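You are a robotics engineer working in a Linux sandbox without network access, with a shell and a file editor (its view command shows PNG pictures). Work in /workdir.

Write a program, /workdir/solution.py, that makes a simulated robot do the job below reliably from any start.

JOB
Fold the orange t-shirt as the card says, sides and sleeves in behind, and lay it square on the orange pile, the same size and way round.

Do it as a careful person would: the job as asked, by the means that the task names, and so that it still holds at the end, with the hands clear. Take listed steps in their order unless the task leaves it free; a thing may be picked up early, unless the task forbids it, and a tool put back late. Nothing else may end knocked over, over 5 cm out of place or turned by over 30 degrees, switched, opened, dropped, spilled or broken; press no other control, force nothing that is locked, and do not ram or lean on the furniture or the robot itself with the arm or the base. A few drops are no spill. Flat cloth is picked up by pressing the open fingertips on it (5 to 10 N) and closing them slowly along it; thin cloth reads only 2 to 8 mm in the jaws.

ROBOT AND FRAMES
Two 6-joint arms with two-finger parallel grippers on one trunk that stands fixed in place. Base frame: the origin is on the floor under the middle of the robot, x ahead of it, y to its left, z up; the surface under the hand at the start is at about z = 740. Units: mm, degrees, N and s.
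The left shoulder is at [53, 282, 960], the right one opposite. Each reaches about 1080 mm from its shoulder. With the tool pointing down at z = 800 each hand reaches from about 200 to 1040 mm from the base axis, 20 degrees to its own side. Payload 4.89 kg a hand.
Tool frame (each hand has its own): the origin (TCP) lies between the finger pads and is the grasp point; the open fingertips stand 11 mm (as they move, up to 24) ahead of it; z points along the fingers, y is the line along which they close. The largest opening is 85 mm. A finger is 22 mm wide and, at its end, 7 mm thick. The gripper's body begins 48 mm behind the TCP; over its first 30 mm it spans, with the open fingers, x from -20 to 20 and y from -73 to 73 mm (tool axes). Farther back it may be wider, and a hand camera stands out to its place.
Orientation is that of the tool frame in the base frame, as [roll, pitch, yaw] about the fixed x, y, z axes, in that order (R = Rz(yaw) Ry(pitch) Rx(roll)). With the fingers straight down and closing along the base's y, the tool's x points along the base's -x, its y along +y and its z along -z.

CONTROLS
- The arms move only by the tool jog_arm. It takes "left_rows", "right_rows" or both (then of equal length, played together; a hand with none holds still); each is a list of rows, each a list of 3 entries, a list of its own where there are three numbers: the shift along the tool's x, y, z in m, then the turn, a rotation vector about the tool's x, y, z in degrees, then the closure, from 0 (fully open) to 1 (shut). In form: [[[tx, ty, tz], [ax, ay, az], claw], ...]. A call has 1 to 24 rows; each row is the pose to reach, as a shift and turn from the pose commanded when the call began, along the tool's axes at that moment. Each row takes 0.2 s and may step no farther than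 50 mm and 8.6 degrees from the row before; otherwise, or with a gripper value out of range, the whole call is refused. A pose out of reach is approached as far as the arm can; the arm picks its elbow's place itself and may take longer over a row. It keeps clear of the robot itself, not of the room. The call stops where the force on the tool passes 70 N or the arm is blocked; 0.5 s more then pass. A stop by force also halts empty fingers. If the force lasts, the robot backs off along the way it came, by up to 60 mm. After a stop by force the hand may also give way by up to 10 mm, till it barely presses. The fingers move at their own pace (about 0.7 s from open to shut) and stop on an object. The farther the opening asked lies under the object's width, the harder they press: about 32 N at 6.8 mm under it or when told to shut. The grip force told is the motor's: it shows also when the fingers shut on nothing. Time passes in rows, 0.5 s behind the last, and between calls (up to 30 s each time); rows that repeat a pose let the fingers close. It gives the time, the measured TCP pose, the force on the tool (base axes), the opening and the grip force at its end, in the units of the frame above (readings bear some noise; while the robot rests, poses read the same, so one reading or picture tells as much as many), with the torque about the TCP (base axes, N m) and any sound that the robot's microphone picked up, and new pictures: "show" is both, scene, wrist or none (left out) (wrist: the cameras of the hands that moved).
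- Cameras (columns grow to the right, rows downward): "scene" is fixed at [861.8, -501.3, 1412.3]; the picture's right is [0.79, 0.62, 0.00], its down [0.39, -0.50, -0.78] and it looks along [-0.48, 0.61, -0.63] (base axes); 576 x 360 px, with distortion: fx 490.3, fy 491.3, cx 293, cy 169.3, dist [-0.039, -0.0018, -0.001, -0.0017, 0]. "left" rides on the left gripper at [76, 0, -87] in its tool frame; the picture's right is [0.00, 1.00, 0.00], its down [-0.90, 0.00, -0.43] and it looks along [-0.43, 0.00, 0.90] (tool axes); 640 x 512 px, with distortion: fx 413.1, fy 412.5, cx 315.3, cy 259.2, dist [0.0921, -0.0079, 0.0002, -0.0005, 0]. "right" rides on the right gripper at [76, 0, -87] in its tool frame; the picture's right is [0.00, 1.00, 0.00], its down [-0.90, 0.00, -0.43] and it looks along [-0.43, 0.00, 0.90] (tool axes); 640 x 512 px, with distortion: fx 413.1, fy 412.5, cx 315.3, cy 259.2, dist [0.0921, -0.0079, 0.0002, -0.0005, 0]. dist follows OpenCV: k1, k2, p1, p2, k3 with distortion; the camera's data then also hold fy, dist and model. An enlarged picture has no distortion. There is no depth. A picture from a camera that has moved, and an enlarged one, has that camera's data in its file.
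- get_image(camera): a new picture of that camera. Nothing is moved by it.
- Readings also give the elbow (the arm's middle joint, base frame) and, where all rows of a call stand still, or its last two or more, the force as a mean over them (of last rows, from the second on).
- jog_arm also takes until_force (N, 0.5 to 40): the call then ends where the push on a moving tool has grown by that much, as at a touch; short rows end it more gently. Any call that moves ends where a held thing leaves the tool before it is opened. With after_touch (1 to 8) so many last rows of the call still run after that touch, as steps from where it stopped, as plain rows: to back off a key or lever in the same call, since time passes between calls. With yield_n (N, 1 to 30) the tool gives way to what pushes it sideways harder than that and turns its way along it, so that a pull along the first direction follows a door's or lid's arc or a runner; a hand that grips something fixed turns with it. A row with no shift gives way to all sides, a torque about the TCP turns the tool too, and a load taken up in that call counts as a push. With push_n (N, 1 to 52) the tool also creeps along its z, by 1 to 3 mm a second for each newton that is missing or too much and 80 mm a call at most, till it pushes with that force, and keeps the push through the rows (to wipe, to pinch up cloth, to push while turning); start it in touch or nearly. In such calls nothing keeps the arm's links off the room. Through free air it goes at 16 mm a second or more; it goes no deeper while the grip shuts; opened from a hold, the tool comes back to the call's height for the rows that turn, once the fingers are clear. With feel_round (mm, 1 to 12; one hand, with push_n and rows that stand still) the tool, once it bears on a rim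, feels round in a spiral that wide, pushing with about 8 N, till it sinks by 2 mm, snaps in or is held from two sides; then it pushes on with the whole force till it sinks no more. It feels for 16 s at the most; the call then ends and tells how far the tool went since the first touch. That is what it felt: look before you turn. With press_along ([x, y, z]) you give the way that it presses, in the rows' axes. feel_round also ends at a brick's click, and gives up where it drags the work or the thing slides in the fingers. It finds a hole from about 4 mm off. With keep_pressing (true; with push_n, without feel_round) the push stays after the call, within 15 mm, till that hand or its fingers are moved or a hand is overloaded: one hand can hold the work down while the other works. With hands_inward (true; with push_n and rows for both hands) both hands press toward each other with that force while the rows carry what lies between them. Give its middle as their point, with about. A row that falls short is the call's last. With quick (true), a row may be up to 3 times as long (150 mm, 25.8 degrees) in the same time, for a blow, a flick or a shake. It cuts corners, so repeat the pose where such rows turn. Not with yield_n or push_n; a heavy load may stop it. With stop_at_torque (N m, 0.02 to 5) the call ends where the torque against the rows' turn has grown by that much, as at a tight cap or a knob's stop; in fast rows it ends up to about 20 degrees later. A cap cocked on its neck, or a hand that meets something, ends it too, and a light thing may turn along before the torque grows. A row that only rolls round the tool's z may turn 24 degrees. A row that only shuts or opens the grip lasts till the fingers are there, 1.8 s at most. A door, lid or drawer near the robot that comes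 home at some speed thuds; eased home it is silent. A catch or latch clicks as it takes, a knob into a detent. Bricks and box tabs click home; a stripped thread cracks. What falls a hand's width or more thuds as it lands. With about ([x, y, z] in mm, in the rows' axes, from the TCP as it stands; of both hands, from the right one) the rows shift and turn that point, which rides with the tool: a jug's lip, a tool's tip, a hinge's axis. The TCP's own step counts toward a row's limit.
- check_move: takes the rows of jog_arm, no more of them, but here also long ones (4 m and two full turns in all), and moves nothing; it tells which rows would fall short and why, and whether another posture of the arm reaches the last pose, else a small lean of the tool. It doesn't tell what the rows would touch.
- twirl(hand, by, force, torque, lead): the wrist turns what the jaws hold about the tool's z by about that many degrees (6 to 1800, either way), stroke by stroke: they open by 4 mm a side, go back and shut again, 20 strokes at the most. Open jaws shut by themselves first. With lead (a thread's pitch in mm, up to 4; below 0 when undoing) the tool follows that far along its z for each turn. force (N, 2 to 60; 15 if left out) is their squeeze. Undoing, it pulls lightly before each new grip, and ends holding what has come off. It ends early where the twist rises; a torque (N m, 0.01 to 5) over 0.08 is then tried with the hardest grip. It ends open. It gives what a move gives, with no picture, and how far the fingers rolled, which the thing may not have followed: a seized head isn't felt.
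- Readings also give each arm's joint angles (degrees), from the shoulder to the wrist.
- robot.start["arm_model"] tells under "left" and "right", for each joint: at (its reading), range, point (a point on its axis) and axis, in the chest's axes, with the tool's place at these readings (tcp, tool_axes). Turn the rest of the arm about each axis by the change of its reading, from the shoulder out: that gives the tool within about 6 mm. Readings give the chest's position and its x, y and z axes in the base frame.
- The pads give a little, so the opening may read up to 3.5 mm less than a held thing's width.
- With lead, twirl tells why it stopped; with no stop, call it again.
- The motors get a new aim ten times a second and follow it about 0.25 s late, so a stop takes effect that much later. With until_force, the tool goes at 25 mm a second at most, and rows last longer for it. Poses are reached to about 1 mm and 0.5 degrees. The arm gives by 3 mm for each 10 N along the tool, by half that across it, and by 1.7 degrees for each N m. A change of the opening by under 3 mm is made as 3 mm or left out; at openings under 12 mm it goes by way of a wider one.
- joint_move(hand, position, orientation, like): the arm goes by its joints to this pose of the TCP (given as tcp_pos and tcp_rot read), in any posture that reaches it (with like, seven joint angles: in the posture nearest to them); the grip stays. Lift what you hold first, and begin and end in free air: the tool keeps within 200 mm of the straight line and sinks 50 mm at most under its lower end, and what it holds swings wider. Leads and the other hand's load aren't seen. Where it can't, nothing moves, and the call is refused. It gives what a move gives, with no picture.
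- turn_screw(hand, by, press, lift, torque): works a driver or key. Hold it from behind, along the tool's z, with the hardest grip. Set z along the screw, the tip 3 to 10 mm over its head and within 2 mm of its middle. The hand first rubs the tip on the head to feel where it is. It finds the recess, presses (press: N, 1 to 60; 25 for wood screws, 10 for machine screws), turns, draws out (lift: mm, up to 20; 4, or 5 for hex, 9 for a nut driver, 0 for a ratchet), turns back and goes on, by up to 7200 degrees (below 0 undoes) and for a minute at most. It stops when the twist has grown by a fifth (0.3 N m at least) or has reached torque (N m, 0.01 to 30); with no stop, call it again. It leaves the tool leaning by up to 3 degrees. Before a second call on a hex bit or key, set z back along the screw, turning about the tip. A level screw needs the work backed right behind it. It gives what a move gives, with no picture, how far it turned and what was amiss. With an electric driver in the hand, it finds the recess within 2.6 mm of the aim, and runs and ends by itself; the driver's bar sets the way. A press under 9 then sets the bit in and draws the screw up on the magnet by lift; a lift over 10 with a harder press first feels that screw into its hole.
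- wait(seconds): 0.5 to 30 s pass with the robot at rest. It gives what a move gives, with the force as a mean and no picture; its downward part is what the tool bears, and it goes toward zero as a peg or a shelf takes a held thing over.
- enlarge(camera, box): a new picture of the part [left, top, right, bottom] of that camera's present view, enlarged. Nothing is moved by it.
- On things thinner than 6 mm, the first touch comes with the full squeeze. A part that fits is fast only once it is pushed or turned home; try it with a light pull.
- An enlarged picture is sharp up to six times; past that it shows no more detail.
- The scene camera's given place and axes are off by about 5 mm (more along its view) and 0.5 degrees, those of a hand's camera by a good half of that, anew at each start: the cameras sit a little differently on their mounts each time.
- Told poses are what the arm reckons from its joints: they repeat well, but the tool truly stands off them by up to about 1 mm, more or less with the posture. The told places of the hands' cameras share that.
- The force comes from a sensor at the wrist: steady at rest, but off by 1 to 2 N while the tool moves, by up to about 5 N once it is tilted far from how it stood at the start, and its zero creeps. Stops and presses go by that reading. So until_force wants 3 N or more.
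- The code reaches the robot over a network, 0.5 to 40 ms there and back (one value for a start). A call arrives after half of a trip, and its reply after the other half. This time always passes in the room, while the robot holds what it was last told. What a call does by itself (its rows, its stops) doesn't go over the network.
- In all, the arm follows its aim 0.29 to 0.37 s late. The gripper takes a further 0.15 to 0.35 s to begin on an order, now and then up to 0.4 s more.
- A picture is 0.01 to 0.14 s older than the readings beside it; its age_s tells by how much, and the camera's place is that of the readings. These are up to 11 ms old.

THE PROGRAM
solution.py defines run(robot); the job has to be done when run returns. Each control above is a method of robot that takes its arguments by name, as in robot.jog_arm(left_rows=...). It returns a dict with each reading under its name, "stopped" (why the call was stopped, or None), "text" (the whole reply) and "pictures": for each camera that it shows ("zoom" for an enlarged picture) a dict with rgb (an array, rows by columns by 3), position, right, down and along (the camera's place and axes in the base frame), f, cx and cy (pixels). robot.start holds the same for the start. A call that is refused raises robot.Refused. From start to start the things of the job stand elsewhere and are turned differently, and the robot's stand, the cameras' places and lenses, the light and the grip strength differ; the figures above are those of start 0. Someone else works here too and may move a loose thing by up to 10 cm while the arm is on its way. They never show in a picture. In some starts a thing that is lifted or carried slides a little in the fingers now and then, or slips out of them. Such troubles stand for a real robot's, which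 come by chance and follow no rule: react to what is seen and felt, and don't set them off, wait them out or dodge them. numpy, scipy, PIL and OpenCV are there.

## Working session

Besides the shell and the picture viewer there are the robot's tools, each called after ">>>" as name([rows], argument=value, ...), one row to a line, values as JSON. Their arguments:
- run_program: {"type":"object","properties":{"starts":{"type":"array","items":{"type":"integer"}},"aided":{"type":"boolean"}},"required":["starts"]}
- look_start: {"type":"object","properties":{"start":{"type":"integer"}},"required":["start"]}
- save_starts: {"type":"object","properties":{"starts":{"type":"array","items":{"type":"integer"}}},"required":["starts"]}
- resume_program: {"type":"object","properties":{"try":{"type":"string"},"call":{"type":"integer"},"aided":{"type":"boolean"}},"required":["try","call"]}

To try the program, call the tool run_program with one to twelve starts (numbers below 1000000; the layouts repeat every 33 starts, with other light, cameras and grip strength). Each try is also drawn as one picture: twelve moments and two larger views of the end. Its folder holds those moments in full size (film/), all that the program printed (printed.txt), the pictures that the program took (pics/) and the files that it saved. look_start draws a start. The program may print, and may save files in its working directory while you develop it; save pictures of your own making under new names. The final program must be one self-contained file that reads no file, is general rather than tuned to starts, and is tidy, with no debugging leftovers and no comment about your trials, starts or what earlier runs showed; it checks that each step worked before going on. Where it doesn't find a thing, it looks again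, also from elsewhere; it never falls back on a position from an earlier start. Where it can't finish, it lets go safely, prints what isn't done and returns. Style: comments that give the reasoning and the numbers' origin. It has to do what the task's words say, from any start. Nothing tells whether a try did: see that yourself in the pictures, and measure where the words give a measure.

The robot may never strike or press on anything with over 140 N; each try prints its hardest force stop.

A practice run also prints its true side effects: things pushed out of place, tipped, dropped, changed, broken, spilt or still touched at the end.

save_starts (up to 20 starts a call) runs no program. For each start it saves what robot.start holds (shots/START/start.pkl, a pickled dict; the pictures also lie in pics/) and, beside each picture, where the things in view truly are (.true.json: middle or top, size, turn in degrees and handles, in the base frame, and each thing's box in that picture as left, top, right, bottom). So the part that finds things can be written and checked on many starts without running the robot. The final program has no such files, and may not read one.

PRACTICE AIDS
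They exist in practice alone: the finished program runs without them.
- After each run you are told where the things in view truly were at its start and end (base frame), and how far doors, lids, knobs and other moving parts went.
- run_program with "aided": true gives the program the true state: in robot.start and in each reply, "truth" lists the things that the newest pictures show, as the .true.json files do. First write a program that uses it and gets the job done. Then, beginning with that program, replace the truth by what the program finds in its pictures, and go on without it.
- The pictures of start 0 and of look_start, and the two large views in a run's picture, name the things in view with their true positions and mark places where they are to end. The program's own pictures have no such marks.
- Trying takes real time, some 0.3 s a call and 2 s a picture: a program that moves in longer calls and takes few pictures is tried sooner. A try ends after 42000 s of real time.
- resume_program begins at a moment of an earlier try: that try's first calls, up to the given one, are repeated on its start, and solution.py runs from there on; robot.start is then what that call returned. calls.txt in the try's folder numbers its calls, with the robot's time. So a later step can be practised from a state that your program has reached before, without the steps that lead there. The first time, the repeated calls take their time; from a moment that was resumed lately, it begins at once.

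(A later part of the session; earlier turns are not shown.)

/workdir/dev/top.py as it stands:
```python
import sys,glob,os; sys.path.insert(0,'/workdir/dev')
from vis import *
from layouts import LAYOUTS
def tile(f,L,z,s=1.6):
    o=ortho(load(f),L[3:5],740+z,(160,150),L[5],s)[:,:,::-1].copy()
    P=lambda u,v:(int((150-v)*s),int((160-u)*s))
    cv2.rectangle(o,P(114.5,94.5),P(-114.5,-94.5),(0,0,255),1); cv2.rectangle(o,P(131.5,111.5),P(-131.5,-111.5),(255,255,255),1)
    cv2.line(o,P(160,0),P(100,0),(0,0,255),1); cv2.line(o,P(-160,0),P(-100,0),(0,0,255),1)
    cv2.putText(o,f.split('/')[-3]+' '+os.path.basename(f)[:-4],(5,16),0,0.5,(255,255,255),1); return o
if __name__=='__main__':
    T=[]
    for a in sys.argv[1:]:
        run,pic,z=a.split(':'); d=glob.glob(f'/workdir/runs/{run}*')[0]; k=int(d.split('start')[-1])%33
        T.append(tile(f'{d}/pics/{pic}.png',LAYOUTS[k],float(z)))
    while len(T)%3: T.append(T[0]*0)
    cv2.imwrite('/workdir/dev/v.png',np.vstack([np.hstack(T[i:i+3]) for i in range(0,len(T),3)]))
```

```bash
cd /workdir && sed -n 700,1060p solution.py
```

```text
            view = self.view_of_pile(height)
            top, whole = find_print(view, PILE_HEIGHT + 23 if self.laid else PILE_HEIGHT - 2)
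            if whole:
                # The hem fold puts the new piece's print 14 mm nearer its middle than on the others.
                return view, top.moved(-14 if self.laid else 0, 0)
        raise Trouble('the print on top of the pile does not show in full')

    # -------- taking hold and letting go

    def check_unmoved(self, views):
        """A last look from just above the shirt. If that does not fit, the whole shirt needs a new
        look; if it is then found where it was, the misfit is only a wrinkle."""
        corners = self.shirt(*OPEN_SHIRT.corners.T)
        confirmed = self.doubted is not None and np.abs(corners - self.doubted).max() < 10
        if not confirmed and mismatch(views, self.shirt, self.stage.corners, self.stage.height, slack=12.0) > 0.25:
            self.doubted = corners
            raise Trouble('it is no longer where it was seen')

    def pinch(self, grips, push=7, deeper=12.0):
        """Take hold of the shirt's edges, and give the grips that held.

        Under a third of the expected thickness, the fingers have only the very edge, which would
        slip out. That hand tries again with a `deeper` bite, as it has pushed the edge inward.
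        """
        self.arms.move({hand: [shifted(closing(grip)[0], height * Z) for height in (90, 35)]
                        for hand, grip in grips.items()}, show='wrist')
        self.check_unmoved([self.arms.view(hand) for hand in grips])
        self.grips = {}
        for attempt in range(3):
            trying = {hand: grip._replace(bite=grip.bite + attempt * deeper)
                      for hand, grip in grips.items() if hand not in self.grips}
            poses = {hand: closing(grip) for hand, grip in trying.items()}
            if attempt:  # up first, and time to open
                self.arms.move({hand: [shifted(self.arms.pose(hand), 25 * Z)] + [shifted(poses[hand][0], 30 * Z)] * 3
                                for hand in poses})
            self.arms.move({hand: [shifted(poses[hand][0], 12 * Z), poses[hand][0]] for hand in poses}, step=25.0)
            self.arms.move({hand: poses[hand][:1] * 3 + poses[hand] for hand in poses}, push_n=push)
            self.grips |= {hand: grip for hand, grip in trying.items() if self.arms.holds(hand, grip.thickness / 3)}
            if len(self.grips) == len(grips):
                self.trail = [{hand: shifted(self.arms.pose(hand), 5 * Z) for hand in grips}]
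                return self.grips
        raise Trouble('the fingers got no hold of the cloth')

    def carry(self, ways, hanging=False, **options):
        """Move with the cloth in both hands. If a hand is stopped, or loses the `hanging` packet, take
        the cloth back the way it came and let go there, so that nothing drops.

        In a fold on the table one hand can take the flap over alone; the next look tells if it has.
        """
        self.trail += [dict(zip(ways, poses)) for poses in zip(*ways.values())]
        try:
            self.arms.move(ways, **options)
            for hand in HANDS:
                if not self.arms.holds(hand):
                    print(f'The cloth has slipped out of the {hand} hand.')
                    if hanging:
                        raise Trouble('it cannot be laid down with one hand')
        except Trouble:
            reached = np.argmin([sum(np.linalg.norm(row[hand].tip - self.arms.pose(hand).tip) for hand in HANDS)
                                 for row in self.trail])
            self.arms.move({hand: [row[hand] for row in self.trail[reached::-1]] for hand in HANDS}, exact=False)
            self.let_go(self.grips['left'].out, 34.0, 40.0)
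            raise

    def let_go(self, way, opening=20.0, slide=30.0):
        self.arms.move({hand: leaving(self.arms.pose(hand), way, opening, slide) for hand in self.grips}, exact=False)

    def back_off(self):
        """Open both hands where they are, and raise them apart."""
        def retreat(hand):
            pose = self.arms.pose(hand)
            pose = pose._replace(opening=max(pose.opening, 40))
            rise = max(TABLE + 180 - pose.tip[2], 0)
            return [shifted(pose, min(rise, up) * Z + SIDE[hand] * out * Y)
                    for up, out in ((1, 0), (2, 0), (3, 0), (4, 0), (45, 0), (180, 60))]

        try:
            self.arms.move({hand: retreat(hand) for hand in HANDS}, step=30.0, exact=False)
        except Trouble as trouble:
            print('While backing off:', trouble)

    # -------- folding

    def side_grips(self, side, frame):
        """The cuff and the hem's corner. The arm of this side reaches over the other, to the sleeve."""
        out = side * frame.V
        return {hand: Grip(self.shirt(u, side * v), out, leaning(upright(frame.yaw), out, 5), bite, 12.0, 3.0)
                for hand, (u, v), bite in zip(HANDS[::side], (CUFF, HEM_CORNER), (24.0, 20.0))}

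    def room_needed(self):
        """How far to draw the open shirt along DRAW, to have table under the finger that will stand
        17 mm behind the hem, and to let the hands, 50 mm wide, pass the pile. 0 if there is room."""
        _, _, strip = grid(self.shirt, (-45, -5), (-70, 71), 1.0, 0.0)
        behind = 5 + ((sum(view.at(strip) for view in self.views) < 0).mean(1) > 0.9).sum()
        for far in np.arange(0.0, 100.0, 5.0):
            shirt = self.shirt.moved(*far * DRAW[:2])
            u, v = self.pile.local(shirt(*(np.array([CUFF, HEM_CORNER]) * (1, -1)).T))
            gaps = np.hypot(np.maximum(abs(u) - PILE_SIZE[0] / 2, 0), np.maximum(abs(v) - PILE_SIZE[1] / 2, 0))
            if gaps.min() > 50 and behind + far * DRAW[0] > 24:
                break
        return far and far + 20  # the sleeve straightens before the shirt follows

    def draw_aside(self, far):
        self.draws += 1
        grips = self.pinch(self.side_grips(1, self.shirt))
        way, out = heading(self.shirt.yaw + bearing(DRAW)), self.shirt.V
        self.outcome = OPEN_SHIRT, self.shirt.moved(*far * DRAW[:2])
        # The fingers come to trail the edge, so that it lies flat again when they open.
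        self.arms.move({hand: [Pose(grip.edge - grip.bite * out + share * far * way + 6 * Z,
                                    leaning(grip.R, out, 15 * share), 0) for share in np.linspace(0, 1, 9)[1:]]
                        for hand, grip in grips.items()})
        self.let_go(out)

    def fold_side(self, side):
        crease = self.shirt.moved(0, side * AT_HEM, side * bearing((SHOULDER, AT_SHOULDER - AT_HEM)))
        out = side * crease.V
        grips = self.pinch(self.side_grips(side, crease))
        runs = {hand: (grip.edge - crease.origin) @ out - grip.bite for hand, grip in grips.items()}
        self.outcome = (ONE_SIDE if side > 0 else STRIP), self.shirt
        # At the end the fingers trail the edge so that it lies flat; the sleeve's hand, far out, less.
        self.carry({hand: fold_path(grips[hand].edge + (1.5 - grips[hand].bite) * out, -out, runs[hand],
                                    max(runs.values()), upright(crease.yaw), (-5, lean), 12.0, 16)
                    for hand, lean in zip(HANDS[::side], (15.0, 25.0))})
        self.let_go(-out)

    def fold_hem(self):
        shirt = self.shirt
        spread = AT_HEM - 16  # the fingers, 22 mm wide, stay just inside the side creases
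        R = {hand: upright(shirt.yaw - SIDE[hand] * 90) for hand in HANDS}  # cameras outward
        # The gap is narrow, as the table may end a finger's width behind the hem.
        grips = self.pinch({hand: Grip(shirt(0, SIDE[hand] * spread), -shirt.U, leaning(R[hand], -shirt.U, 10),
                                       21.0, 10.0, 3.0) for hand in HANDS})
        runs = {hand: CREASE - grip.bite + 2 for hand, grip in grips.items()}
        self.outcome = PACKET, shirt.moved(CREASE, 0)
        self.carry({hand: fold_path(shirt(CREASE - run, SIDE[hand] * spread), shirt.U, run,
                                    max(runs.values()), R[hand], (-10, 15), 20.0, 20) for hand, run in runs.items()})
        self.let_go(shirt.U)

    # -------- onto the pile

    def measure_packet(self):
        """The frame with its origin right on the crease, and the packet's length."""
        crease, collar = packet_ends(self.views, self.shirt, PACKET.height)
        return self.shirt.moved(crease, 0), collar - crease

    def turn_round(self):
        """Slide the packet round like a trailer: pushed sideways at its crease, it turns about a
        point 160 mm behind it, and that point can only be drawn straight after the crease."""
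        packet, _ = self.measure_packet()
        packet = Frame(packet(), wrapped(packet.yaw + 90) - 90)
        axle = packet(160, 0)
        final = np.clip(self.pile.yaw, -10, 10) - 180
        # The goal lies between the arms and near enough for both, but the crease (185 mm from that
        # point at its corners) stays on the table, and the collar (115 mm) clear of the pile.
        beside_pile = self.pile(*PILE_OUTLINE.T)[:, 1].max()
        goal = np.array([max(520.0, self.nearest + 175), max(-30.0, beside_pile + 135)])
        course = np.clip(bearing(axle[:2] - goal), packet.yaw - 30, min(packet.yaw + 30, 24))
        pull = max(60.0, (axle[0] - goal[0]) / heading(course)[0])
        # Each leg: the heading at its end, its length, its rows. The turn is clockwise, so that the
        # hand passes on the side away from the pile.
        legs = [(final, 45, 28)]
        if packet.yaw > -55:  # else it has been drawn in already, and the turn was interrupted
            legs = [(course, 40, 5), (course, pull - 40, int(pull / 35))] + legs
        self.arms.move({'right': [PARKED['right']]}, quick=True)
        self.pinch({'left': Grip(packet(), -packet.U, along_crease(packet.yaw + 180, 1, 20), 24.0, 22.0, 6.0)})
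        poses, yaw = [], packet.yaw
        for end, length, count in legs:
            for yaw in np.linspace(yaw, end, count + 1)[1:]:
                axle = axle - heading(yaw) * length / count
                packet = Frame(axle, yaw).moved(-160, 0)
                poses.append(Pose(packet(21, 0, 10), along_crease(yaw + 180, 1, 20), 0))
        try:
            self.arms.move({'left': poses})
        finally:  # a slip stops the move, so the packet has turned as far as the hand has
            hand = self.arms.pose('left')
            self.shirt = Frame(hand.tip, bearing(hand.R[:, 0]) + 90).moved(-21, 0)
        self.let_go(-packet.U, 34.0, 40.0)

    def lay_on_pile(self):
        packet, length = self.measure_packet()
        self.locate_pile()
        if shortfall(self.pile, (-20, 7.5)):  # with the hands leaning farther, the packet lands askew
            self.home = self.home or self.pile
            self.shove_pile(shortfall(self.pile, (-10, 5)))
            self.locate_pile()
        here = Frame(packet(), wrapped(packet.yaw + 180))  # heading as it will lie, face up

        def carry(points, **options):
            rows = [at_corners(*point)[0] for point in points]
            self.carry({hand: [row[hand] for row in rows] for hand in HANDS}, hanging=True, **options)

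        self.pinch({hand: Grip(pose.tip, here.U, pose.R, 36.0, 16.0, 6.0)
                    for hand, pose in at_corners(here, 0, 0, 12, STANCES[:1])[0].items()}, push=9, deeper=0)
        # Peel it off the table, back over itself.
        peel = ((-36, 40, 12), (-60, 130, 5), (-120, 200, 0), (-150, HANGING, 0))
        carry([(here, *point) for point in peel], step=35.0)
        here = here.moved(-150, 0)
        # Beside the pile, and with upright hands, the cameras see its print past the hanging packet.
        beside = max(90, shortfall(self.pile, (0, 0), lean=0))
        for goal in (self.pile.moved(FAR, beside), self.pile.moved(FAR + 50, beside + 120)):
            carry([(frame, 0, HANGING, 0) for frame, _ in gliding(here, goal)], show='wrist')
            here = goal
            pile, whole = find_pile([self.arms.view(hand) for hand in HANDS])
            if whole:
                if np.linalg.norm(pile.origin - self.pile.origin) > 20:  # more than this slanting view errs
                    self.pile = pile
                break
        carry([(frame, 0, HANGING, SLANT * min(1, 1.3 * share))
               for frame, share in gliding(here, self.pile.moved(FAR, 0))])
        # By a near pile the left wrist would lean into the right arm; keep 8 degrees clear of that.
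        ease = next((ease for ease in range(0, 30, 5) if self.can_drape(self.drape(length, ease - 8))), 30)
        carry(self.drape(length, ease), step=22.0)
        self.laid = True
        self.let_go(-self.pile.U, 34.0, 40.0)

    def drape(self, length, ease):
        """The collar sinks past the far edge (end on to the pile it would curl under) and is drawn
        up over it, which smooths both layers. The crease comes to lie 28 mm beyond the fingertips."""
        return [(self.pile, u, PILE_HEIGHT + height, lean) for u, height, lean in (
            (FAR, 200, SLANT), (FAR - 5, 180, SLANT), (70, 160, SLANT), (25, 128, SLANT + ease / 2),
            (-20, 88, SLANT + ease), (-58, 50, ease - 28), (28 - length / 2, 18, ease - 25))]

    def can_drape(self, points):
        rows = [at_corners(*point)[0] for point in points]
        away = {hand: leaving(rows[-1][hand], -self.pile.U, 34.0, 40.0)[3:] for hand in HANDS}
        return self.arms.can_follow(rows + [dict(zip(HANDS, poses)) for poses in zip(*away.values())])

    def shove_pile(self, far):
        """Slide the pile that far to its left (below 0: right), both fingertips against its lowest piece."""
        side = -np.sign(far)
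        R = along_crease(self.pile.yaw, side, 0, 20)  # tipped away, so that only the tips touch
        touch = side * (PILE_SIZE[1] / 2 + 10)         # half a finger's width from its side

        def at(v, height):
            return Pose(self.pile(0, v, height), R, OPEN)

        self.arms.move({'right': [at(touch + 25 * side, 160)], 'left': [PARKED['left']]}, quick=True)
        self.arms.move({'right': [at(touch + 25 * side, 30), at(touch + 25 * side, 8)]}, step=30.0)
        self.arms.move({'right': [at(touch + far, 8)] * 2}, step=15.0)
        self.arms.move({'right': [at(touch + far + 30 * side, 12), at(touch + far + 30 * side, 160)]})
        self.pile = self.pile.moved(0, far)

    def put_pile_back(self):
        """Slide the pile back until the print on its top shows that it is there."""
        for _ in range(3):
            _, off = self.home.local(self.top_of_pile()[1].origin)
            if abs(off) < 15:  # about what a print on soft cloth can tell
                return
            self.pile = self.pile.moved(0, off - self.home.local(self.pile.origin)[1])
            self.shove_pile(-off)
        raise Trouble('it does not follow the fingers')

    # -------- finishing

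    def pat_flat(self):
        """Press the hollows out with the open fingertips, from the fold toward the collar.

        Aimed 8 mm over the old top, they bear on the layers with 5 to 10 N.
        """
        def at(u, v, height):
            return Pose(self.pile(u, v, PILE_HEIGHT + height), upright(self.pile.yaw), OPEN)

        self.arms.move({'right': [at(-90, 0, 110)], 'left': [PARKED['left']]}, quick=True)
        for u, v in product((-90, -35, 10, 50), (-22, 22)):
            self.arms.move({'right': [at(u, v, 50)] * 2 + [at(u, v, 8)] * 3 + [at(u, v, 50)]}, step=15.0)

    def square_up(self):
        """Nudge both sides in at the shoulders, where the folds have sprung wider while it hung.

        The fingertips pass 4 mm over the old top and stop 11 mm inside its edge, as the cloth
        springs back by 9 mm. A finger's edge leads its middle by 11 mm.
        """
        def at(u, v, height):
            return Pose(self.pile(u, v, PILE_HEIGHT + height), upright(self.pile.yaw + 90), 20.0)

        for side in (-1, 1):
            outside, inside = side * 130, side * PILE_SIZE[1] / 2
            self.arms.move({'right': [at(40, outside, 80)]}, quick=True)
            nudges = [at(u, v, 4) for u in (40, 85) for v in (outside, outside, inside, inside, inside, outside)]
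            self.arms.move({'right': nudges + [at(85, outside, 80)]}, step=20.0)

    def inspect(self):
        """How the new piece lies. Its print tells that it is face up, how far it is off the pile's
        middle and how far turned; the cloth that shows round the pile's top, how far it juts out."""
        view, top = self.top_of_pile()
        points, normals = border(PILE_OUTLINE)
        rays = points[:, None] + np.arange(0.5, 60)[:, None] * normals[:, None]
        cloth = view.at(self.pile(rays[..., 0], rays[..., 1], PILE_HEIGHT + 14)) > 0
        out = np.sort(cloth.cumprod(1).sum(1))[-2]  # one point alone may be noise
        return np.abs(self.pile.local(top.origin)).max(), abs(wrapped(top.yaw - self.pile.yaw)), out

    def finish(self):
        """Pat and nudge the new piece, once more if it then misses the card's 17 and 10 mm.

        A turn of 9 degrees would put its corners 17 mm off. A piece that has landed over 40 mm off
        is left alone: nudges cannot mend that, and the fingers would come down on it.
        """
        off, turned, out = self.inspect()
        for _ in range(2):
            if max(off, out) > 40:
                break
            self.pat_flat()
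            self.square_up()
            off, turned, out = self.inspect()
            if off <= 17 and turned <= 9 and out <= 10:
                print(f'The shirt is folded; it lies {off:.0f} mm off the middle of the pile and juts out by {out} mm.')
                return
        raise Trouble(f'it lies {off:.0f} mm off the middle, turned by {turned:.0f} degrees, and juts out by {out} mm')

    # -------- the whole

    def next_step(self):
        if self.stage is OPEN_SHIRT:
            far = self.room_needed() if self.draws < 2 else 0
            if far:
                self.draw_aside(far)
            else:
                self.fold_side(1)
        elif self.stage is ONE_SIDE:
            self.fold_side(-1)
        elif self.stage is STRIP:
            self.fold_hem()
        elif abs(wrapped(self.shirt.yaw)) < 150:
            self.turn_round()
        else:
            self.lay_on_pile()

    def fold_and_lay(self):
        for _ in range(MOST_STEPS):
            self.outcome = None
            try:
                self.next_step()
            except Trouble as trouble:
                print(f'Trouble with the {self.stage.name}: {trouble}')
                self.back_off()
            if self.laid:
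                return
            if not self.recognise([guess for guess in (self.outcome, (self.stage, self.shirt)) if guess]):
                raise Trouble(f'the {self.stage.name} has lost its shape')
        raise Trouble(f'there is no getting on with the {self.stage.name}')


def run(robot):
    job = Job(robot)
    try:
        job.survey()
        job.fold_and_lay()
        job.finish()
    except Trouble as trouble:
        print(f'Not done: the shirt is not neatly on its pile ({trouble}).')
        job.back_off()
    try:
        if job.home:
            job.put_pile_back()
    except Trouble as trouble:
        print(f'Not done: the pile is not back in its place ({trouble}).')
        job.back_off()
```

>>> run_program(starts=[19800,19808,19813,19816,19823,19825,19828,19829,19830,19831,19815,19817], aided=false)

```text
start 19800: the program ran to its end; ended at 161 s after 58 calls; force stops 0; side effects: none; picture: runs/082_start19800/film.png
truly, at the start (base frame, mm): orange t-shirt middle [658.0, 19.0, 742.0], its own corners (two of the hem, then the upper outer ends) [[400.0, -103.0, 742.0], [461.0, 225.0, 742.0], [817.0, 246.0, 743.0], [725.0, -250.0, 743.0]], the middle of its top edge [857.0, -18.0, 742.0], 100% lying open; folded orange t-shirt middle [675.0, -403.0, 792.0], turned -92.0 degrees; folded orange t-shirt middle [681.0, -399.0, 771.0], turned -91.0 degrees; folded orange t-shirt middle [675.0, -407.0, 750.0], turned -94.0 degrees
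truly, at the end (base frame, mm): orange t-shirt middle [670.0, -405.0, 814.0], its own corners (two of the hem, then the upper outer ends) [[754.0, -375.0, 809.0], [753.0, -449.0, 806.0], [724.0, -355.0, 818.0], [716.0, -460.0, 812.0]], the middle of its top edge [792.0, -414.0, 802.0], 29% lying open; folded orange t-shirt middle [675.0, -403.0, 792.0], turned -92.0 degrees; folded orange t-shirt middle [681.0, -399.0, 771.0], turned -91.0 degrees; folded orange t-shirt middle [675.0, -407.0, 750.0], turned -94.0 degrees
The shirt is folded; it lies 8 mm off the middle of the pile and juts out by 4 mm.

start 19808: the program ran to its end; ended at 169 s after 59 calls; force stops 0; side effects: none; picture: runs/082_start19808/film.png
truly, at the start (base frame, mm): orange t-shirt middle [603.0, 50.0, 742.0], its own corners (two of the hem, then the upper outer ends) [[434.0, -180.0, 742.0], [331.0, 136.0, 742.0], [634.0, 325.0, 743.0], [790.0, -154.0, 743.0]], the middle of its top edge [796.0, 113.0, 742.0], 100% lying open; folded orange t-shirt middle [611.0, -407.0, 792.0], turned -118.0 degrees; folded orange t-shirt middle [616.0, -401.0, 771.0], turned -117.0 degrees; folded orange t-shirt middle [608.0, -404.0, 750.0], turned -119.0 degrees
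truly, at the end (base frame, mm): orange t-shirt middle [605.0, -401.0, 814.0], its own corners (two of the hem, then the upper outer ends) [[699.0, -411.0, 808.0], [645.0, -462.0, 815.0], [681.0, -387.0, 823.0], [631.0, -460.0, 811.0]], the middle of its top edge [711.0, -454.0, 804.0], 29% lying open; folded orange t-shirt middle [611.0, -407.0, 792.0], turned -118.0 degrees
The shirt is folded; it lies 1 mm off the middle of the pile and juts out by 2 mm.

start 19813: the program ran to its end; ended at 207 s after 76 calls; force stops 0; side effects: none; picture: runs/082_start19813/film.png
truly, at the start (base frame, mm): orange t-shirt middle [553.0, 73.0, 742.0], its own corners (two of the hem, then the upper outer ends) [[328.0, -102.0, 742.0], [315.0, 231.0, 742.0], [658.0, 330.0, 743.0], [678.0, -175.0, 743.0]], the middle of its top edge [756.0, 81.0, 742.0], 100% lying open; folded orange t-shirt middle [646.0, -420.0, 792.0], turned -88.0 degrees; folded orange t-shirt middle [653.0, -413.0, 771.0], turned -87.0 degrees; folded orange t-shirt middle [647.0, -421.0, 750.0], turned -89.0 degrees
truly, at the end (base frame, mm): orange t-shirt middle [639.0, -421.0, 813.0], its own corners (two of the hem, then the upper outer ends) [[730.0, -384.0, 807.0], [732.0, -456.0, 808.0], [692.0, -374.0, 823.0], [696.0, -467.0, 813.0]], the middle of its top edge [753.0, -414.0, 804.0], 28% lying open; folded orange t-shirt middle [646.0, -420.0, 792.0], turned -88.0 degrees; folded orange t-shirt middle [653.0, -413.0, 771.0], turned -87.0 degrees; folded orange t-shirt middle [647.0, -421.0, 750.0], turned -89.0 degrees
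The shirt is folded; it lies 3 mm off the middle of the pile and juts out by 5 mm.

start 19816: the program ran to its end; ended at 176 s after 64 calls; force stops 0; side effects: none; picture: runs/082_start19816/film.png
truly, at the start (base frame, mm): orange t-shirt middle [646.0, -47.0, 742.0], its own corners (two of the hem, then the upper outer ends) [[399.0, -189.0, 742.0], [432.0, 142.0, 742.0], [785.0, 193.0, 743.0], [735.0, -309.0, 743.0]], the middle of its top edge [848.0, -67.0, 742.0], 100% lying open; folded orange t-shirt middle [659.0, -474.0, 792.0], turned -79.0 degrees; folded orange t-shirt middle [665.0, -463.0, 771.0], turned -78.0 degrees; folded orange t-shirt middle [661.0, -470.0, 750.0], turned -80.0 degrees
truly, at the end (base frame, mm): orange t-shirt middle [657.0, -477.0, 814.0], its own corners (two of the hem, then the upper outer ends) [[742.0, -413.0, 807.0], [749.0, -493.0, 809.0], [714.0, -433.0, 817.0], [729.0, -503.0, 814.0]], the middle of its top edge [772.0, -461.0, 804.0], 29% lying open; folded orange t-shirt middle [659.0, -474.0, 792.0], turned -79.0 degrees; folded orange t-shirt middle [665.0, -463.0, 771.0], turned -78.0 degrees; folded orange t-shirt middle [661.0, -470.0, 750.0], turned -80.0 degrees
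The shirt is folded; it lies 7 mm off the middle of the pile and juts out by 7 mm.

start 19823: the program ran to its end; ended at 164 s after 58 calls; force stops 0; side effects: none; picture: runs/082_start19823/film.png
truly, at the start (base frame, mm): orange t-shirt middle [657.0, 54.0, 742.0], its own corners (two of the hem, then the upper outer ends) [[385.0, -31.0, 742.0], [489.0, 285.0, 742.0], [845.0, 257.0, 743.0], [687.0, -222.0, 743.0]], the middle of its top edge [849.0, -10.0, 742.0], 100% lying open; folded orange t-shirt middle [530.0, -362.0, 792.0], turned -86.0 degrees; folded orange t-shirt middle [538.0, -353.0, 771.0], turned -85.0 degrees; folded orange t-shirt middle [533.0, -361.0, 750.0], turned -88.0 degrees
truly, at the end (base frame, mm): orange t-shirt middle [525.0, -359.0, 813.0], its own corners (two of the hem, then the upper outer ends) [[619.0, -323.0, 808.0], [589.0, -381.0, 817.0], [567.0, -296.0, 826.0], [579.0, -398.0, 811.0]], the middle of its top edge [642.0, -346.0, 804.0], 28% lying open; folded orange t-shirt middle [530.0, -362.0, 792.0], turned -86.0 degrees; folded orange t-shirt middle [538.0, -353.0, 771.0], turned -85.0 degrees; folded orange t-shirt middle [533.0, -361.0, 750.0], turned -88.0 degrees
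The shirt is folded; it lies 2 mm off the middle of the pile and juts out by 1 mm.

start 19825: the program ran to its end; ended at 26 s after 12 calls; force stops 0; side effects: none; picture: runs/082_start19825/film.png
truly, at the start (base frame, mm): orange t-shirt middle [750.0, 114.0, 742.0], its own corners (two of the hem, then the upper outer ends) [[543.0, -82.0, 742.0], [499.0, 248.0, 742.0], [831.0, 379.0, 743.0], [897.0, -121.0, 743.0]], the middle of its top edge [951.0, 140.0, 742.0], 100% lying open; folded orange t-shirt middle [711.0, -395.0, 792.0], turned -71.0 degrees; folded orange t-shirt middle [715.0, -390.0, 771.0], turned -70.0 degrees; folded orange t-shirt middle [712.0, -396.0, 750.0], turned -72.0 degrees
truly, at the end (base frame, mm): orange t-shirt middle [750.0, 114.0, 742.0], its own corners (two of the hem, then the upper outer ends) [[543.0, -82.0, 742.0], [499.0, 248.0, 742.0], [831.0, 379.0, 743.0], [897.0, -121.0, 743.0]], the middle of its top edge [951.0, 140.0, 742.0], 100% lying open; folded orange t-shirt middle [711.0, -395.0, 792.0], turned -71.0 degrees; folded orange t-shirt middle [715.0, -390.0, 771.0], turned -70.0 degrees; folded orange t-shirt middle [712.0, -396.0, 750.0], turned -72.0 degrees
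Not done: the shirt is not neatly on its pile (the pile was not found).

start 19828: the program ran to its end; ended at 161 s after 58 calls; force stops 0; side effects: none; picture: runs/082_start19828/film.png
truly, at the start (base frame, mm): orange t-shirt middle [658.0, 63.0, 742.0], its own corners (two of the hem, then the upper outer ends) [[444.0, -125.0, 742.0], [411.0, 206.0, 742.0], [747.0, 326.0, 743.0], [797.0, -176.0, 743.0]], the middle of its top edge [860.0, 84.0, 742.0], 100% lying open; folded orange t-shirt middle [676.0, -395.0, 792.0], turned -90.0 degrees; folded orange t-shirt middle [684.0, -390.0, 771.0], turned -89.0 degrees; folded orange t-shirt middle [676.0, -398.0, 750.0], turned -92.0 degrees
truly, at the end (base frame, mm): orange t-shirt middle [669.0, -396.0, 814.0], its own corners (two of the hem, then the upper outer ends) [[762.0, -360.0, 806.0], [756.0, -437.0, 808.0], [727.0, -351.0, 818.0], [711.0, -454.0, 814.0]], the middle of its top edge [786.0, -400.0, 804.0], 27% lying open; folded orange t-shirt middle [676.0, -395.0, 792.0], turned -90.0 degrees; folded orange t-shirt middle [684.0, -390.0, 771.0], turned -89.0 degrees; folded orange t-shirt middle [676.0, -398.0, 750.0], turned -92.0 degrees
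The shirt is folded; it lies 0 mm off the middle of the pile and juts out by 0 mm.

start 19829: the program ran to its end; ended at 163 s after 60 calls; force stops 0; side effects: none; picture: runs/082_start19829/film.png
truly, at the start (base frame, mm): orange t-shirt middle [606.0, 179.0, 742.0], its own corners (two of the hem, then the upper outer ends) [[410.0, -28.0, 742.0], [347.0, 299.0, 742.0], [672.0, 448.0, 743.0], [766.0, -47.0, 743.0]], the middle of its top edge [805.0, 217.0, 742.0], 100% lying open; folded orange t-shirt middle [521.0, -348.0, 792.0], turned -66.0 degrees; folded orange t-shirt middle [523.0, -346.0, 771.0], turned -65.0 degrees; folded orange t-shirt middle [521.0, -352.0, 750.0], turned -67.0 degrees
truly, at the end (base frame, mm): orange t-shirt middle [520.0, -352.0, 814.0], its own corners (two of the hem, then the upper outer ends) [[582.0, -279.0, 807.0], [604.0, -358.0, 811.0], [551.0, -289.0, 817.0], [582.0, -378.0, 814.0]], the middle of its top edge [633.0, -308.0, 798.0], 28% lying open; folded orange t-shirt middle [521.0, -348.0, 792.0], turned -66.0 degrees; folded orange t-shirt middle [523.0, -346.0, 771.0], turned -65.0 degrees
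The shirt is folded; it lies 11 mm off the middle of the pile and juts out by 5 mm.

start 19830: the program ran to its end; ended at 161 s after 58 calls; force stops 0; side effects: none; picture: runs/082_start19830/film.png
truly, at the start (base frame, mm): orange t-shirt middle [612.0, 58.0, 742.0], its own corners (two of the hem, then the upper outer ends) [[370.0, -92.0, 742.0], [392.0, 240.0, 742.0], [744.0, 302.0, 743.0], [709.0, -201.0, 743.0]], the middle of its top edge [814.0, 45.0, 742.0], 100% lying open; folded orange t-shirt middle [519.0, -397.0, 792.0], turned -111.0 degrees; folded orange t-shirt middle [524.0, -395.0, 771.0], turned -110.0 degrees; folded orange t-shirt middle [517.0, -397.0, 750.0], turned -112.0 degrees
truly, at the end (base frame, mm): orange t-shirt middle [511.0, -394.0, 813.0], its own corners (two of the hem, then the upper outer ends) [[619.0, -391.0, 807.0], [582.0, -454.0, 809.0], [571.0, -364.0, 817.0], [545.0, -461.0, 813.0]], the middle of its top edge [620.0, -433.0, 804.0], 28% lying open; folded orange t-shirt middle [519.0, -397.0, 792.0], turned -111.0 degrees; folded orange t-shirt middle [524.0, -395.0, 771.0], turned -110.0 degrees; folded orange t-shirt middle [517.0, -397.0, 750.0], turned -112.0 degrees
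The shirt is folded; it lies 5 mm off the middle of the pile and juts out by 4 mm.

start 19831: the program ran to its end; ended at 161 s after 58 calls; force stops 0; side effects: none; picture: runs/082_start19831/film.png
truly, at the start (base frame, mm): orange t-shirt middle [554.0, 116.0, 742.0], its own corners (two of the hem, then the upper outer ends) [[303.0, -19.0, 742.0], [346.0, 311.0, 742.0], [700.0, 352.0, 743.0], [635.0, -149.0, 743.0]], the middle of its top edge [755.0, 90.0, 742.0], 100% lying open; folded orange t-shirt middle [604.0, -409.0, 792.0], turned -63.0 degrees; folded orange t-shirt middle [606.0, -407.0, 771.0], turned -62.0 degrees; folded orange t-shirt middle [604.0, -415.0, 750.0], turned -64.0 degrees
truly, at the end (base frame, mm): orange t-shirt middle [599.0, -410.0, 813.0], its own corners (two of the hem, then the upper outer ends) [[666.0, -345.0, 808.0], [693.0, -400.0, 808.0], [615.0, -337.0, 819.0], [674.0, -433.0, 813.0]], the middle of its top edge [706.0, -354.0, 803.0], 28% lying open; folded orange t-shirt middle [604.0, -409.0, 792.0], turned -63.0 degrees; folded orange t-shirt middle [606.0, -407.0, 771.0], turned -62.0 degrees; folded orange t-shirt middle [604.0, -415.0, 750.0], turned -64.0 degrees
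The shirt is folded; it lies 4 mm off the middle of the pile and juts out by 1 mm.

start 19815: the program ran to its end; ended at 162 s after 58 calls; force stops 0; side effects: none; picture: runs/082_start19815/film.png
truly, at the start (base frame, mm): orange t-shirt middle [585.0, 43.0, 742.0], its own corners (two of the hem, then the upper outer ends) [[381.0, -156.0, 742.0], [331.0, 173.0, 742.0], [661.0, 309.0, 743.0], [736.0, -190.0, 743.0]], the middle of its top edge [786.0, 73.0, 742.0], 100% lying open; folded orange t-shirt middle [558.0, -437.0, 792.0], turned -85.0 degrees; folded orange t-shirt middle [565.0, -427.0, 771.0], turned -84.0 degrees; folded orange t-shirt middle [560.0, -436.0, 750.0], turned -86.0 degrees
truly, at the end (base frame, mm): orange t-shirt middle [552.0, -438.0, 813.0], its own corners (two of the hem, then the upper outer ends) [[653.0, -403.0, 805.0], [630.0, -462.0, 814.0], [598.0, -375.0, 819.0], [605.0, -492.0, 814.0]], the middle of its top edge [670.0, -427.0, 803.0], 27% lying open; folded orange t-shirt middle [558.0, -437.0, 792.0], turned -85.0 degrees; folded orange t-shirt middle [564.0, -427.0, 771.0], turned -84.0 degrees; folded orange t-shirt middle [560.0, -436.0, 750.0], turned -86.0 degrees
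The shirt is folded; it lies 1 mm off the middle of the pile and juts out by 1 mm.

start 19817: the program ran to its end; ended at 163 s after 62 calls; force stops 0; side effects: none; picture: runs/082_start19817/film.png
truly, at the start (base frame, mm): orange t-shirt middle [608.0, -47.0, 742.0], its own corners (two of the hem, then the upper outer ends) [[372.0, -208.0, 742.0], [381.0, 125.0, 742.0], [730.0, 202.0, 743.0], [716.0, -302.0, 743.0]], the middle of its top edge [811.0, -52.0, 742.0], 100% lying open; folded orange t-shirt middle [531.0, -477.0, 792.0], turned -70.0 degrees; folded orange t-shirt middle [535.0, -473.0, 771.0], turned -69.0 degrees; folded orange t-shirt middle [532.0, -478.0, 750.0], turned -71.0 degrees
truly, at the end (base frame, mm): orange t-shirt middle [529.0, -478.0, 814.0], its own corners (two of the hem, then the upper outer ends) [[593.0, -423.0, 804.0], [625.0, -489.0, 807.0], [558.0, -413.0, 823.0], [607.0, -497.0, 814.0]], the middle of its top edge [640.0, -439.0, 802.0], 28% lying open; folded orange t-shirt middle [531.0, -477.0, 792.0], turned -70.0 degrees; folded orange t-shirt middle [532.0, -478.0, 750.0], turned -71.0 degrees
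The shirt is folded; it lies 6 mm off the middle of the pile and juts out by 1 mm.
```

```bash
cd /workdir && ls runs/082_start19825 runs/082_start19825/pics && cat runs/082_start19825/calls.txt | cut -c1-200; cat dev/end2.py; python3 dev/end2.py 082
```

```text
runs/082_start19825:
calls.txt
film
film.png
pics
printed.txt
solution.py

runs/082_start19825/pics:
000_left.json
000_left.png
000_right.json
000_right.png
000_scene.json
000_scene.png
001_left.json
001_left.png
001_right.json
001_right.png
002_left.json
002_left.png
002_right.json
002_right.png
003_left.json
003_left.png
003_right.json
003_right.png
005_left.json
005_left.png
005_right.json
005_right.png
006_left.json
006_left.png
006_right.json
006_right.png
007_left.json
007_left.png
007_right.json
007_right.png
009_left.json
009_left.png
009_right.json
009_right.png
010_left.json
010_left.png
010_right.json
010_right.png
011_left.json
011_left.png
011_right.json
011_right.png
013_left.json
013_left.png
013_right.json
013_right.png
014_left.json
014_left.png
014_right.json
014_right.png
1 1.9 s jog_arm
2 5.0 s jog_arm
3 6.8 s jog_arm
4 8.7 s jog_arm
5 10.7 s jog_arm
6 12.6 s jog_arm
7 14.8 s jog_arm
8 16.7 s jog_arm
9 18.7 s jog_arm
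10 20.9 s jog_arm
11 23.1 s jog_arm
12 25.6 s jog_arm
import sys,glob,os; sys.path.insert(0,'/workdir/dev')
from top import *
T=[]; MOVED={11087:(-2,0),12084:(-4,0),10070:(-1,-1)}
for a in sys.argv[1:]:
  for d in sorted(glob.glob(f'/workdir/runs/{a}*'),key=lambda d:int(d.split('start')[-1])):
    n=int(d.split('start')[-1]); L=list(LAYOUTS[n%33]); dx,dy=MOVED.get(n,(0,0)); L[3]+=dx; L[4]+=dy
    r=sorted(glob.glob(d+'/pics/*_right.png'))[-1]
    col=ortho(load(r),L[3:5],740+76,(160,150),L[5],1.0).astype('f4'); warm=((col[...,0]-col[...,2])/(col[...,0]+col[...,2]+1)>0.2)&(col[...,0]>70)
    cs,_=cv2.findContours(warm.astype('u1'),cv2.RETR_EXTERNAL,cv2.CHAIN_APPROX_NONE); c=max(cs,key=cv2.contourArea)[:,0]; u,v=160-c[:,1],150-c[:,0]
    print(n,'layout',n%33,'size',np.ptp(u)+1,np.ptp(v)+1,'edges off',[int(round(e)) for e in (u.max()-114,-114-u.min(),v.max()-94,-94-v.min())])
    T.append(tile(r,L,76,1.2))
n=min(4,len(T))
while len(T)%n: T.append(T[0]*0)
cv2.imwrite('/workdir/dev/v.png',np.vstack([np.hstack(T[i:i+n]) for i in range(0,len(T),n)]))
19800 layout 0 size 234 189 edges off [3, 2, -8, 8]
19808 layout 8 size 240 191 edges off [9, 2, 0, 2]
19813 layout 13 size 233 199 edges off [1, 3, 9, 1]
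19815 layout 15 size 234 184 edges off [9, -4, -2, -3]
19816 layout 16 size 235 197 edges off [4, 2, 1, 7]
19817 layout 17 size 237 194 edges off [3, 5, 2, 3]
19823 layout 23 size 233 181 edges off [6, -2, -2, -6]
19825 layout 25 size 206 174 edges off [-22, -1, -4, -11]
19828 layout 28 size 231 187 edges off [0, 2, -4, 2]
19829 layout 29 size 230 192 edges off [2, -1, -1, 4]
19830 layout 30 size 233 190 edges off [0, 4, 2, -1]
19831 layout 31 size 230 185 edges off [6, -5, -3, -1]
```

View /workdir/runs/082_start19825/film.png

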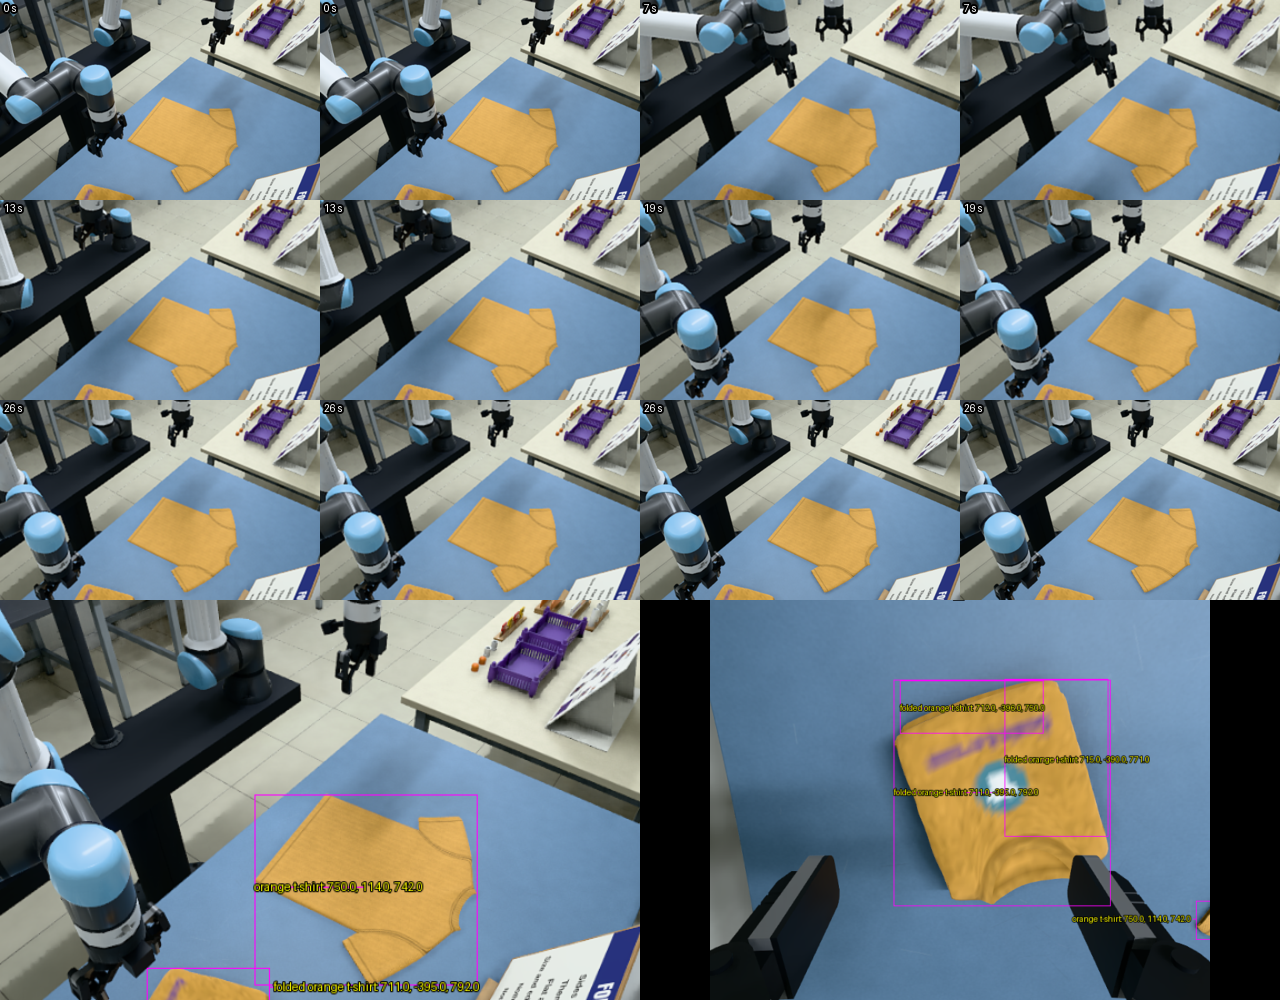

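View /workdir/dev/v.png

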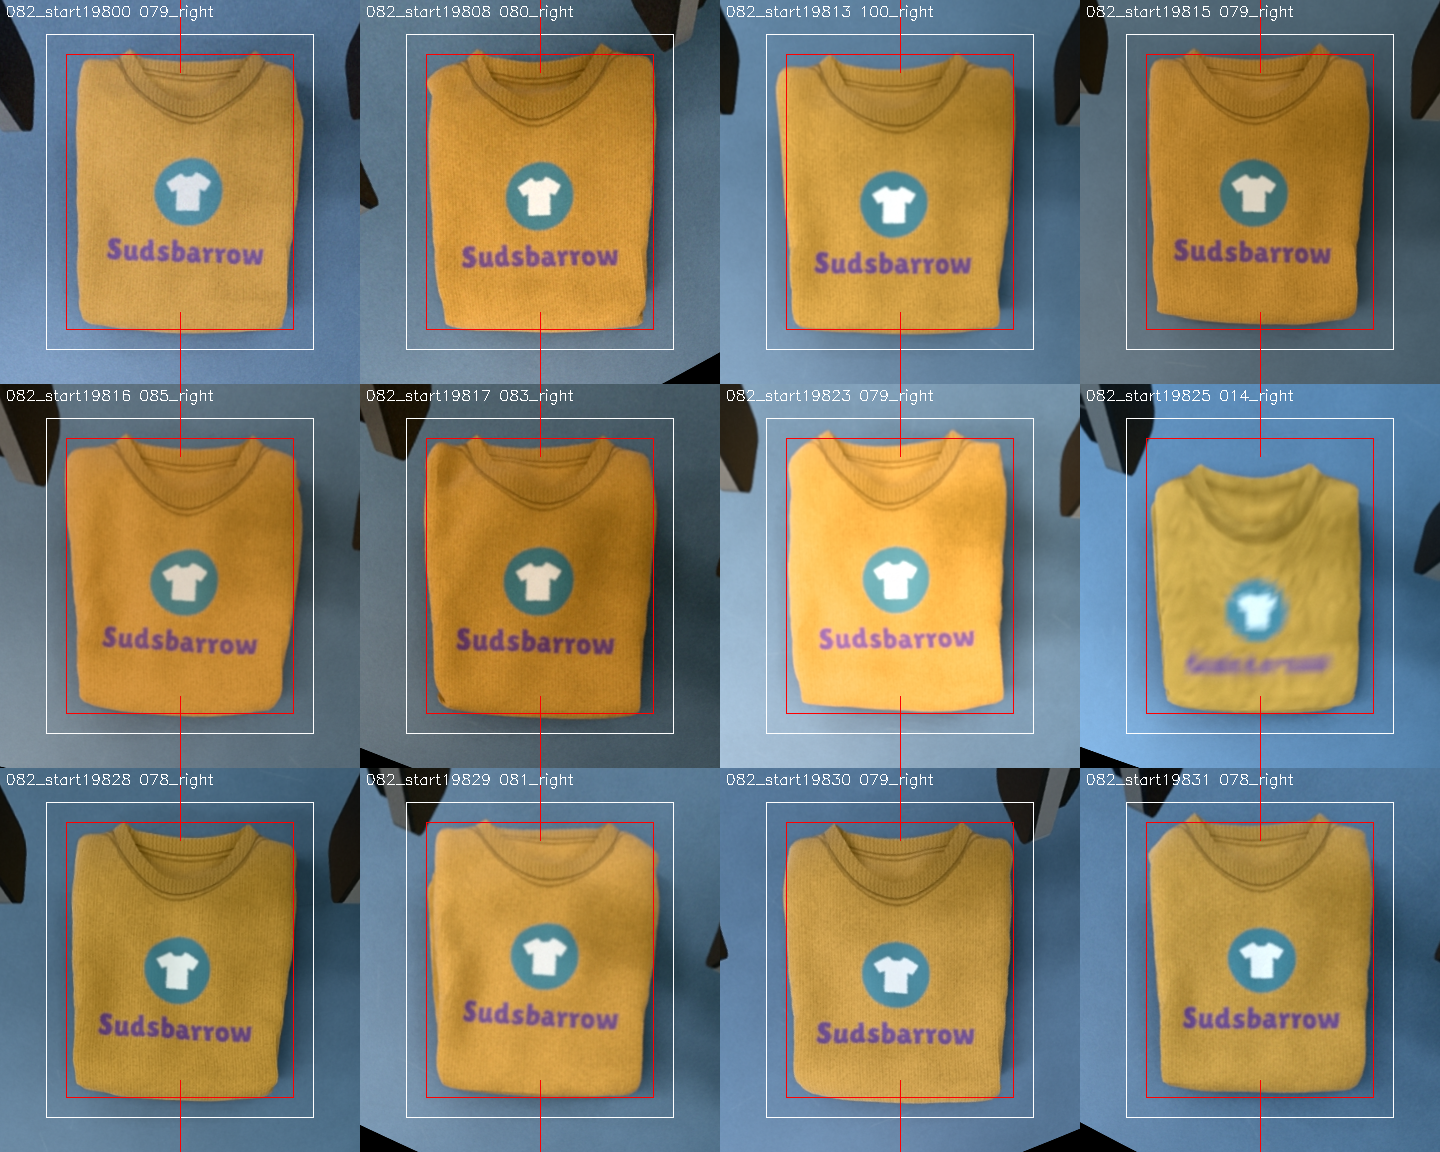

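View /workdir/runs/082_start19825/pics/014_right.png

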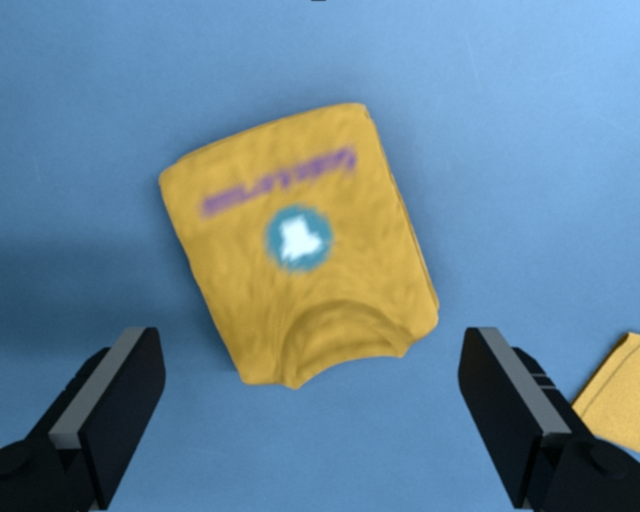

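```bash
cd /workdir && cat dev/top.py; ls dev; ls shots | wc -l; ls runs | wc -l; cat runs/082_start19825/pics/014_right.json; grep -n "def load" -A12 -r dev/*.py | head -40
```

```text
import sys,glob,os; sys.path.insert(0,'/workdir/dev')
from vis import *
from layouts import LAYOUTS
def tile(f,L,z,s=1.6):
    o=ortho(load(f),L[3:5],740+z,(160,150),L[5],s)[:,:,::-1].copy()
    P=lambda u,v:(int((150-v)*s),int((160-u)*s))
    cv2.rectangle(o,P(114.5,94.5),P(-114.5,-94.5),(0,0,255),1); cv2.rectangle(o,P(131.5,111.5),P(-131.5,-111.5),(255,255,255),1)
    cv2.line(o,P(160,0),P(100,0),(0,0,255),1); cv2.line(o,P(-160,0),P(-100,0),(0,0,255),1)
    cv2.putText(o,f.split('/')[-3]+' '+os.path.basename(f)[:-4],(5,16),0,0.5,(255,255,255),1); return o
if __name__=='__main__':
    T=[]
    for a in sys.argv[1:]:
        run,pic,z=a.split(':'); d=glob.glob(f'/workdir/runs/{run}*')[0]; k=int(d.split('start')[-1])%33
        T.append(tile(f'{d}/pics/{pic}.png',LAYOUTS[k],float(z)))
    while len(T)%3: T.append(T[0]*0)
    cv2.imwrite('/workdir/dev/v.png',np.vstack([np.hstack(T[i:i+3]) for i in range(0,len(T),3)]))
a.png
base.py
build.py
cal.py
card.py
chk.py
clear.py
corr.py
ed.py
end.py
end2.py
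ends.py
exp.py
fallback_044.py
final_061.py
hang.py
hang2.py
layouts.py
log.py
main_045.bak
main_049.bak
main_058.bak
main_059.bak
main_074.bak
measure.py
mkres.py
need.py
offline.py
onlyinspect.py
pat.py
pilecal.py
pilew.py
probe.py
purple.py
r.py
resume.py
room.py
sheet.py
sheet0.png
sheet1.png
sheet2.png
sheet3.png
sheet4.png
sheet5.png
skip.py
skip2.py
slip.py
stereo.py
survey.py
tips.py
top.py
tuck.py
tvis.py
v.png
vis.py
33
198
{"position": [608.9, -390.3, 1121.7], "right": [-0.0069, 1.0, 0.005], "down": [0.959, 0.0052, 0.2833], "along": [0.2833, 0.0068, -0.959], "f": 413.1, "cx": 315.3, "cy": 259.2, "fy": 412.5, "dist": [0.0921, -0.0079, 0.0002, -0.0005, 0], "model": "radial", "age_s": 0.013}dev/vis.py:2:def load(path):
dev/vis.py-3-    c=json.load(open(path[:-4]+'.json')); c={k:(np.array(v,float) if isinstance(v,list) else v) for k,v in c.items()}
dev/vis.py-4-    c['rgb']=cv2.imread(path)[:,:,::-1].copy(); return c
dev/vis.py-5-def project(c,P):
dev/vis.py-6-    d=np.asarray(P,float)-c['position']; z=d@c['along']; x=d@c['right']/z; y=d@c['down']/z
dev/vis.py-7-    k1,k2,p1,p2,k3=c.get('dist',[0]*5); r2=x*x+y*y; g=1+k1*r2+k2*r2*r2+k3*r2**3
dev/vis.py-8-    xd=x*g+2*p1*x*y+p2*(r2+2*x*x); yd=y*g+p1*(r2+2*y*y)+2*p2*x*y
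dev/vis.py-9-    u=c['f']*xd+c['cx']; v=c.get('fy',c['f'])*yd+c['cy']; bad=(z<=0)|(r2>2)
dev/vis.py-10-    return np.where(bad,-1e4,u),np.where(bad,-1e4,v)
dev/vis.py-11-def ortho(c,ctr,z,half=(300,300),ang=0,s=1.0):
dev/vis.py-12-    a=np.radians(ang); U=np.array([np.cos(a),np.sin(a),0]); V=np.array([-np.sin(a),np.cos(a),0])
dev/vis.py-13-    uu,vv=np.meshgrid(np.arange(half[0],-half[0],-1/s),np.arange(half[1],-half[1],-1/s),indexing='ij')
dev/vis.py-14-    P=np.array([ctr[0],ctr[1],z])+uu[...,None]*U+vv[...,None]*V
```

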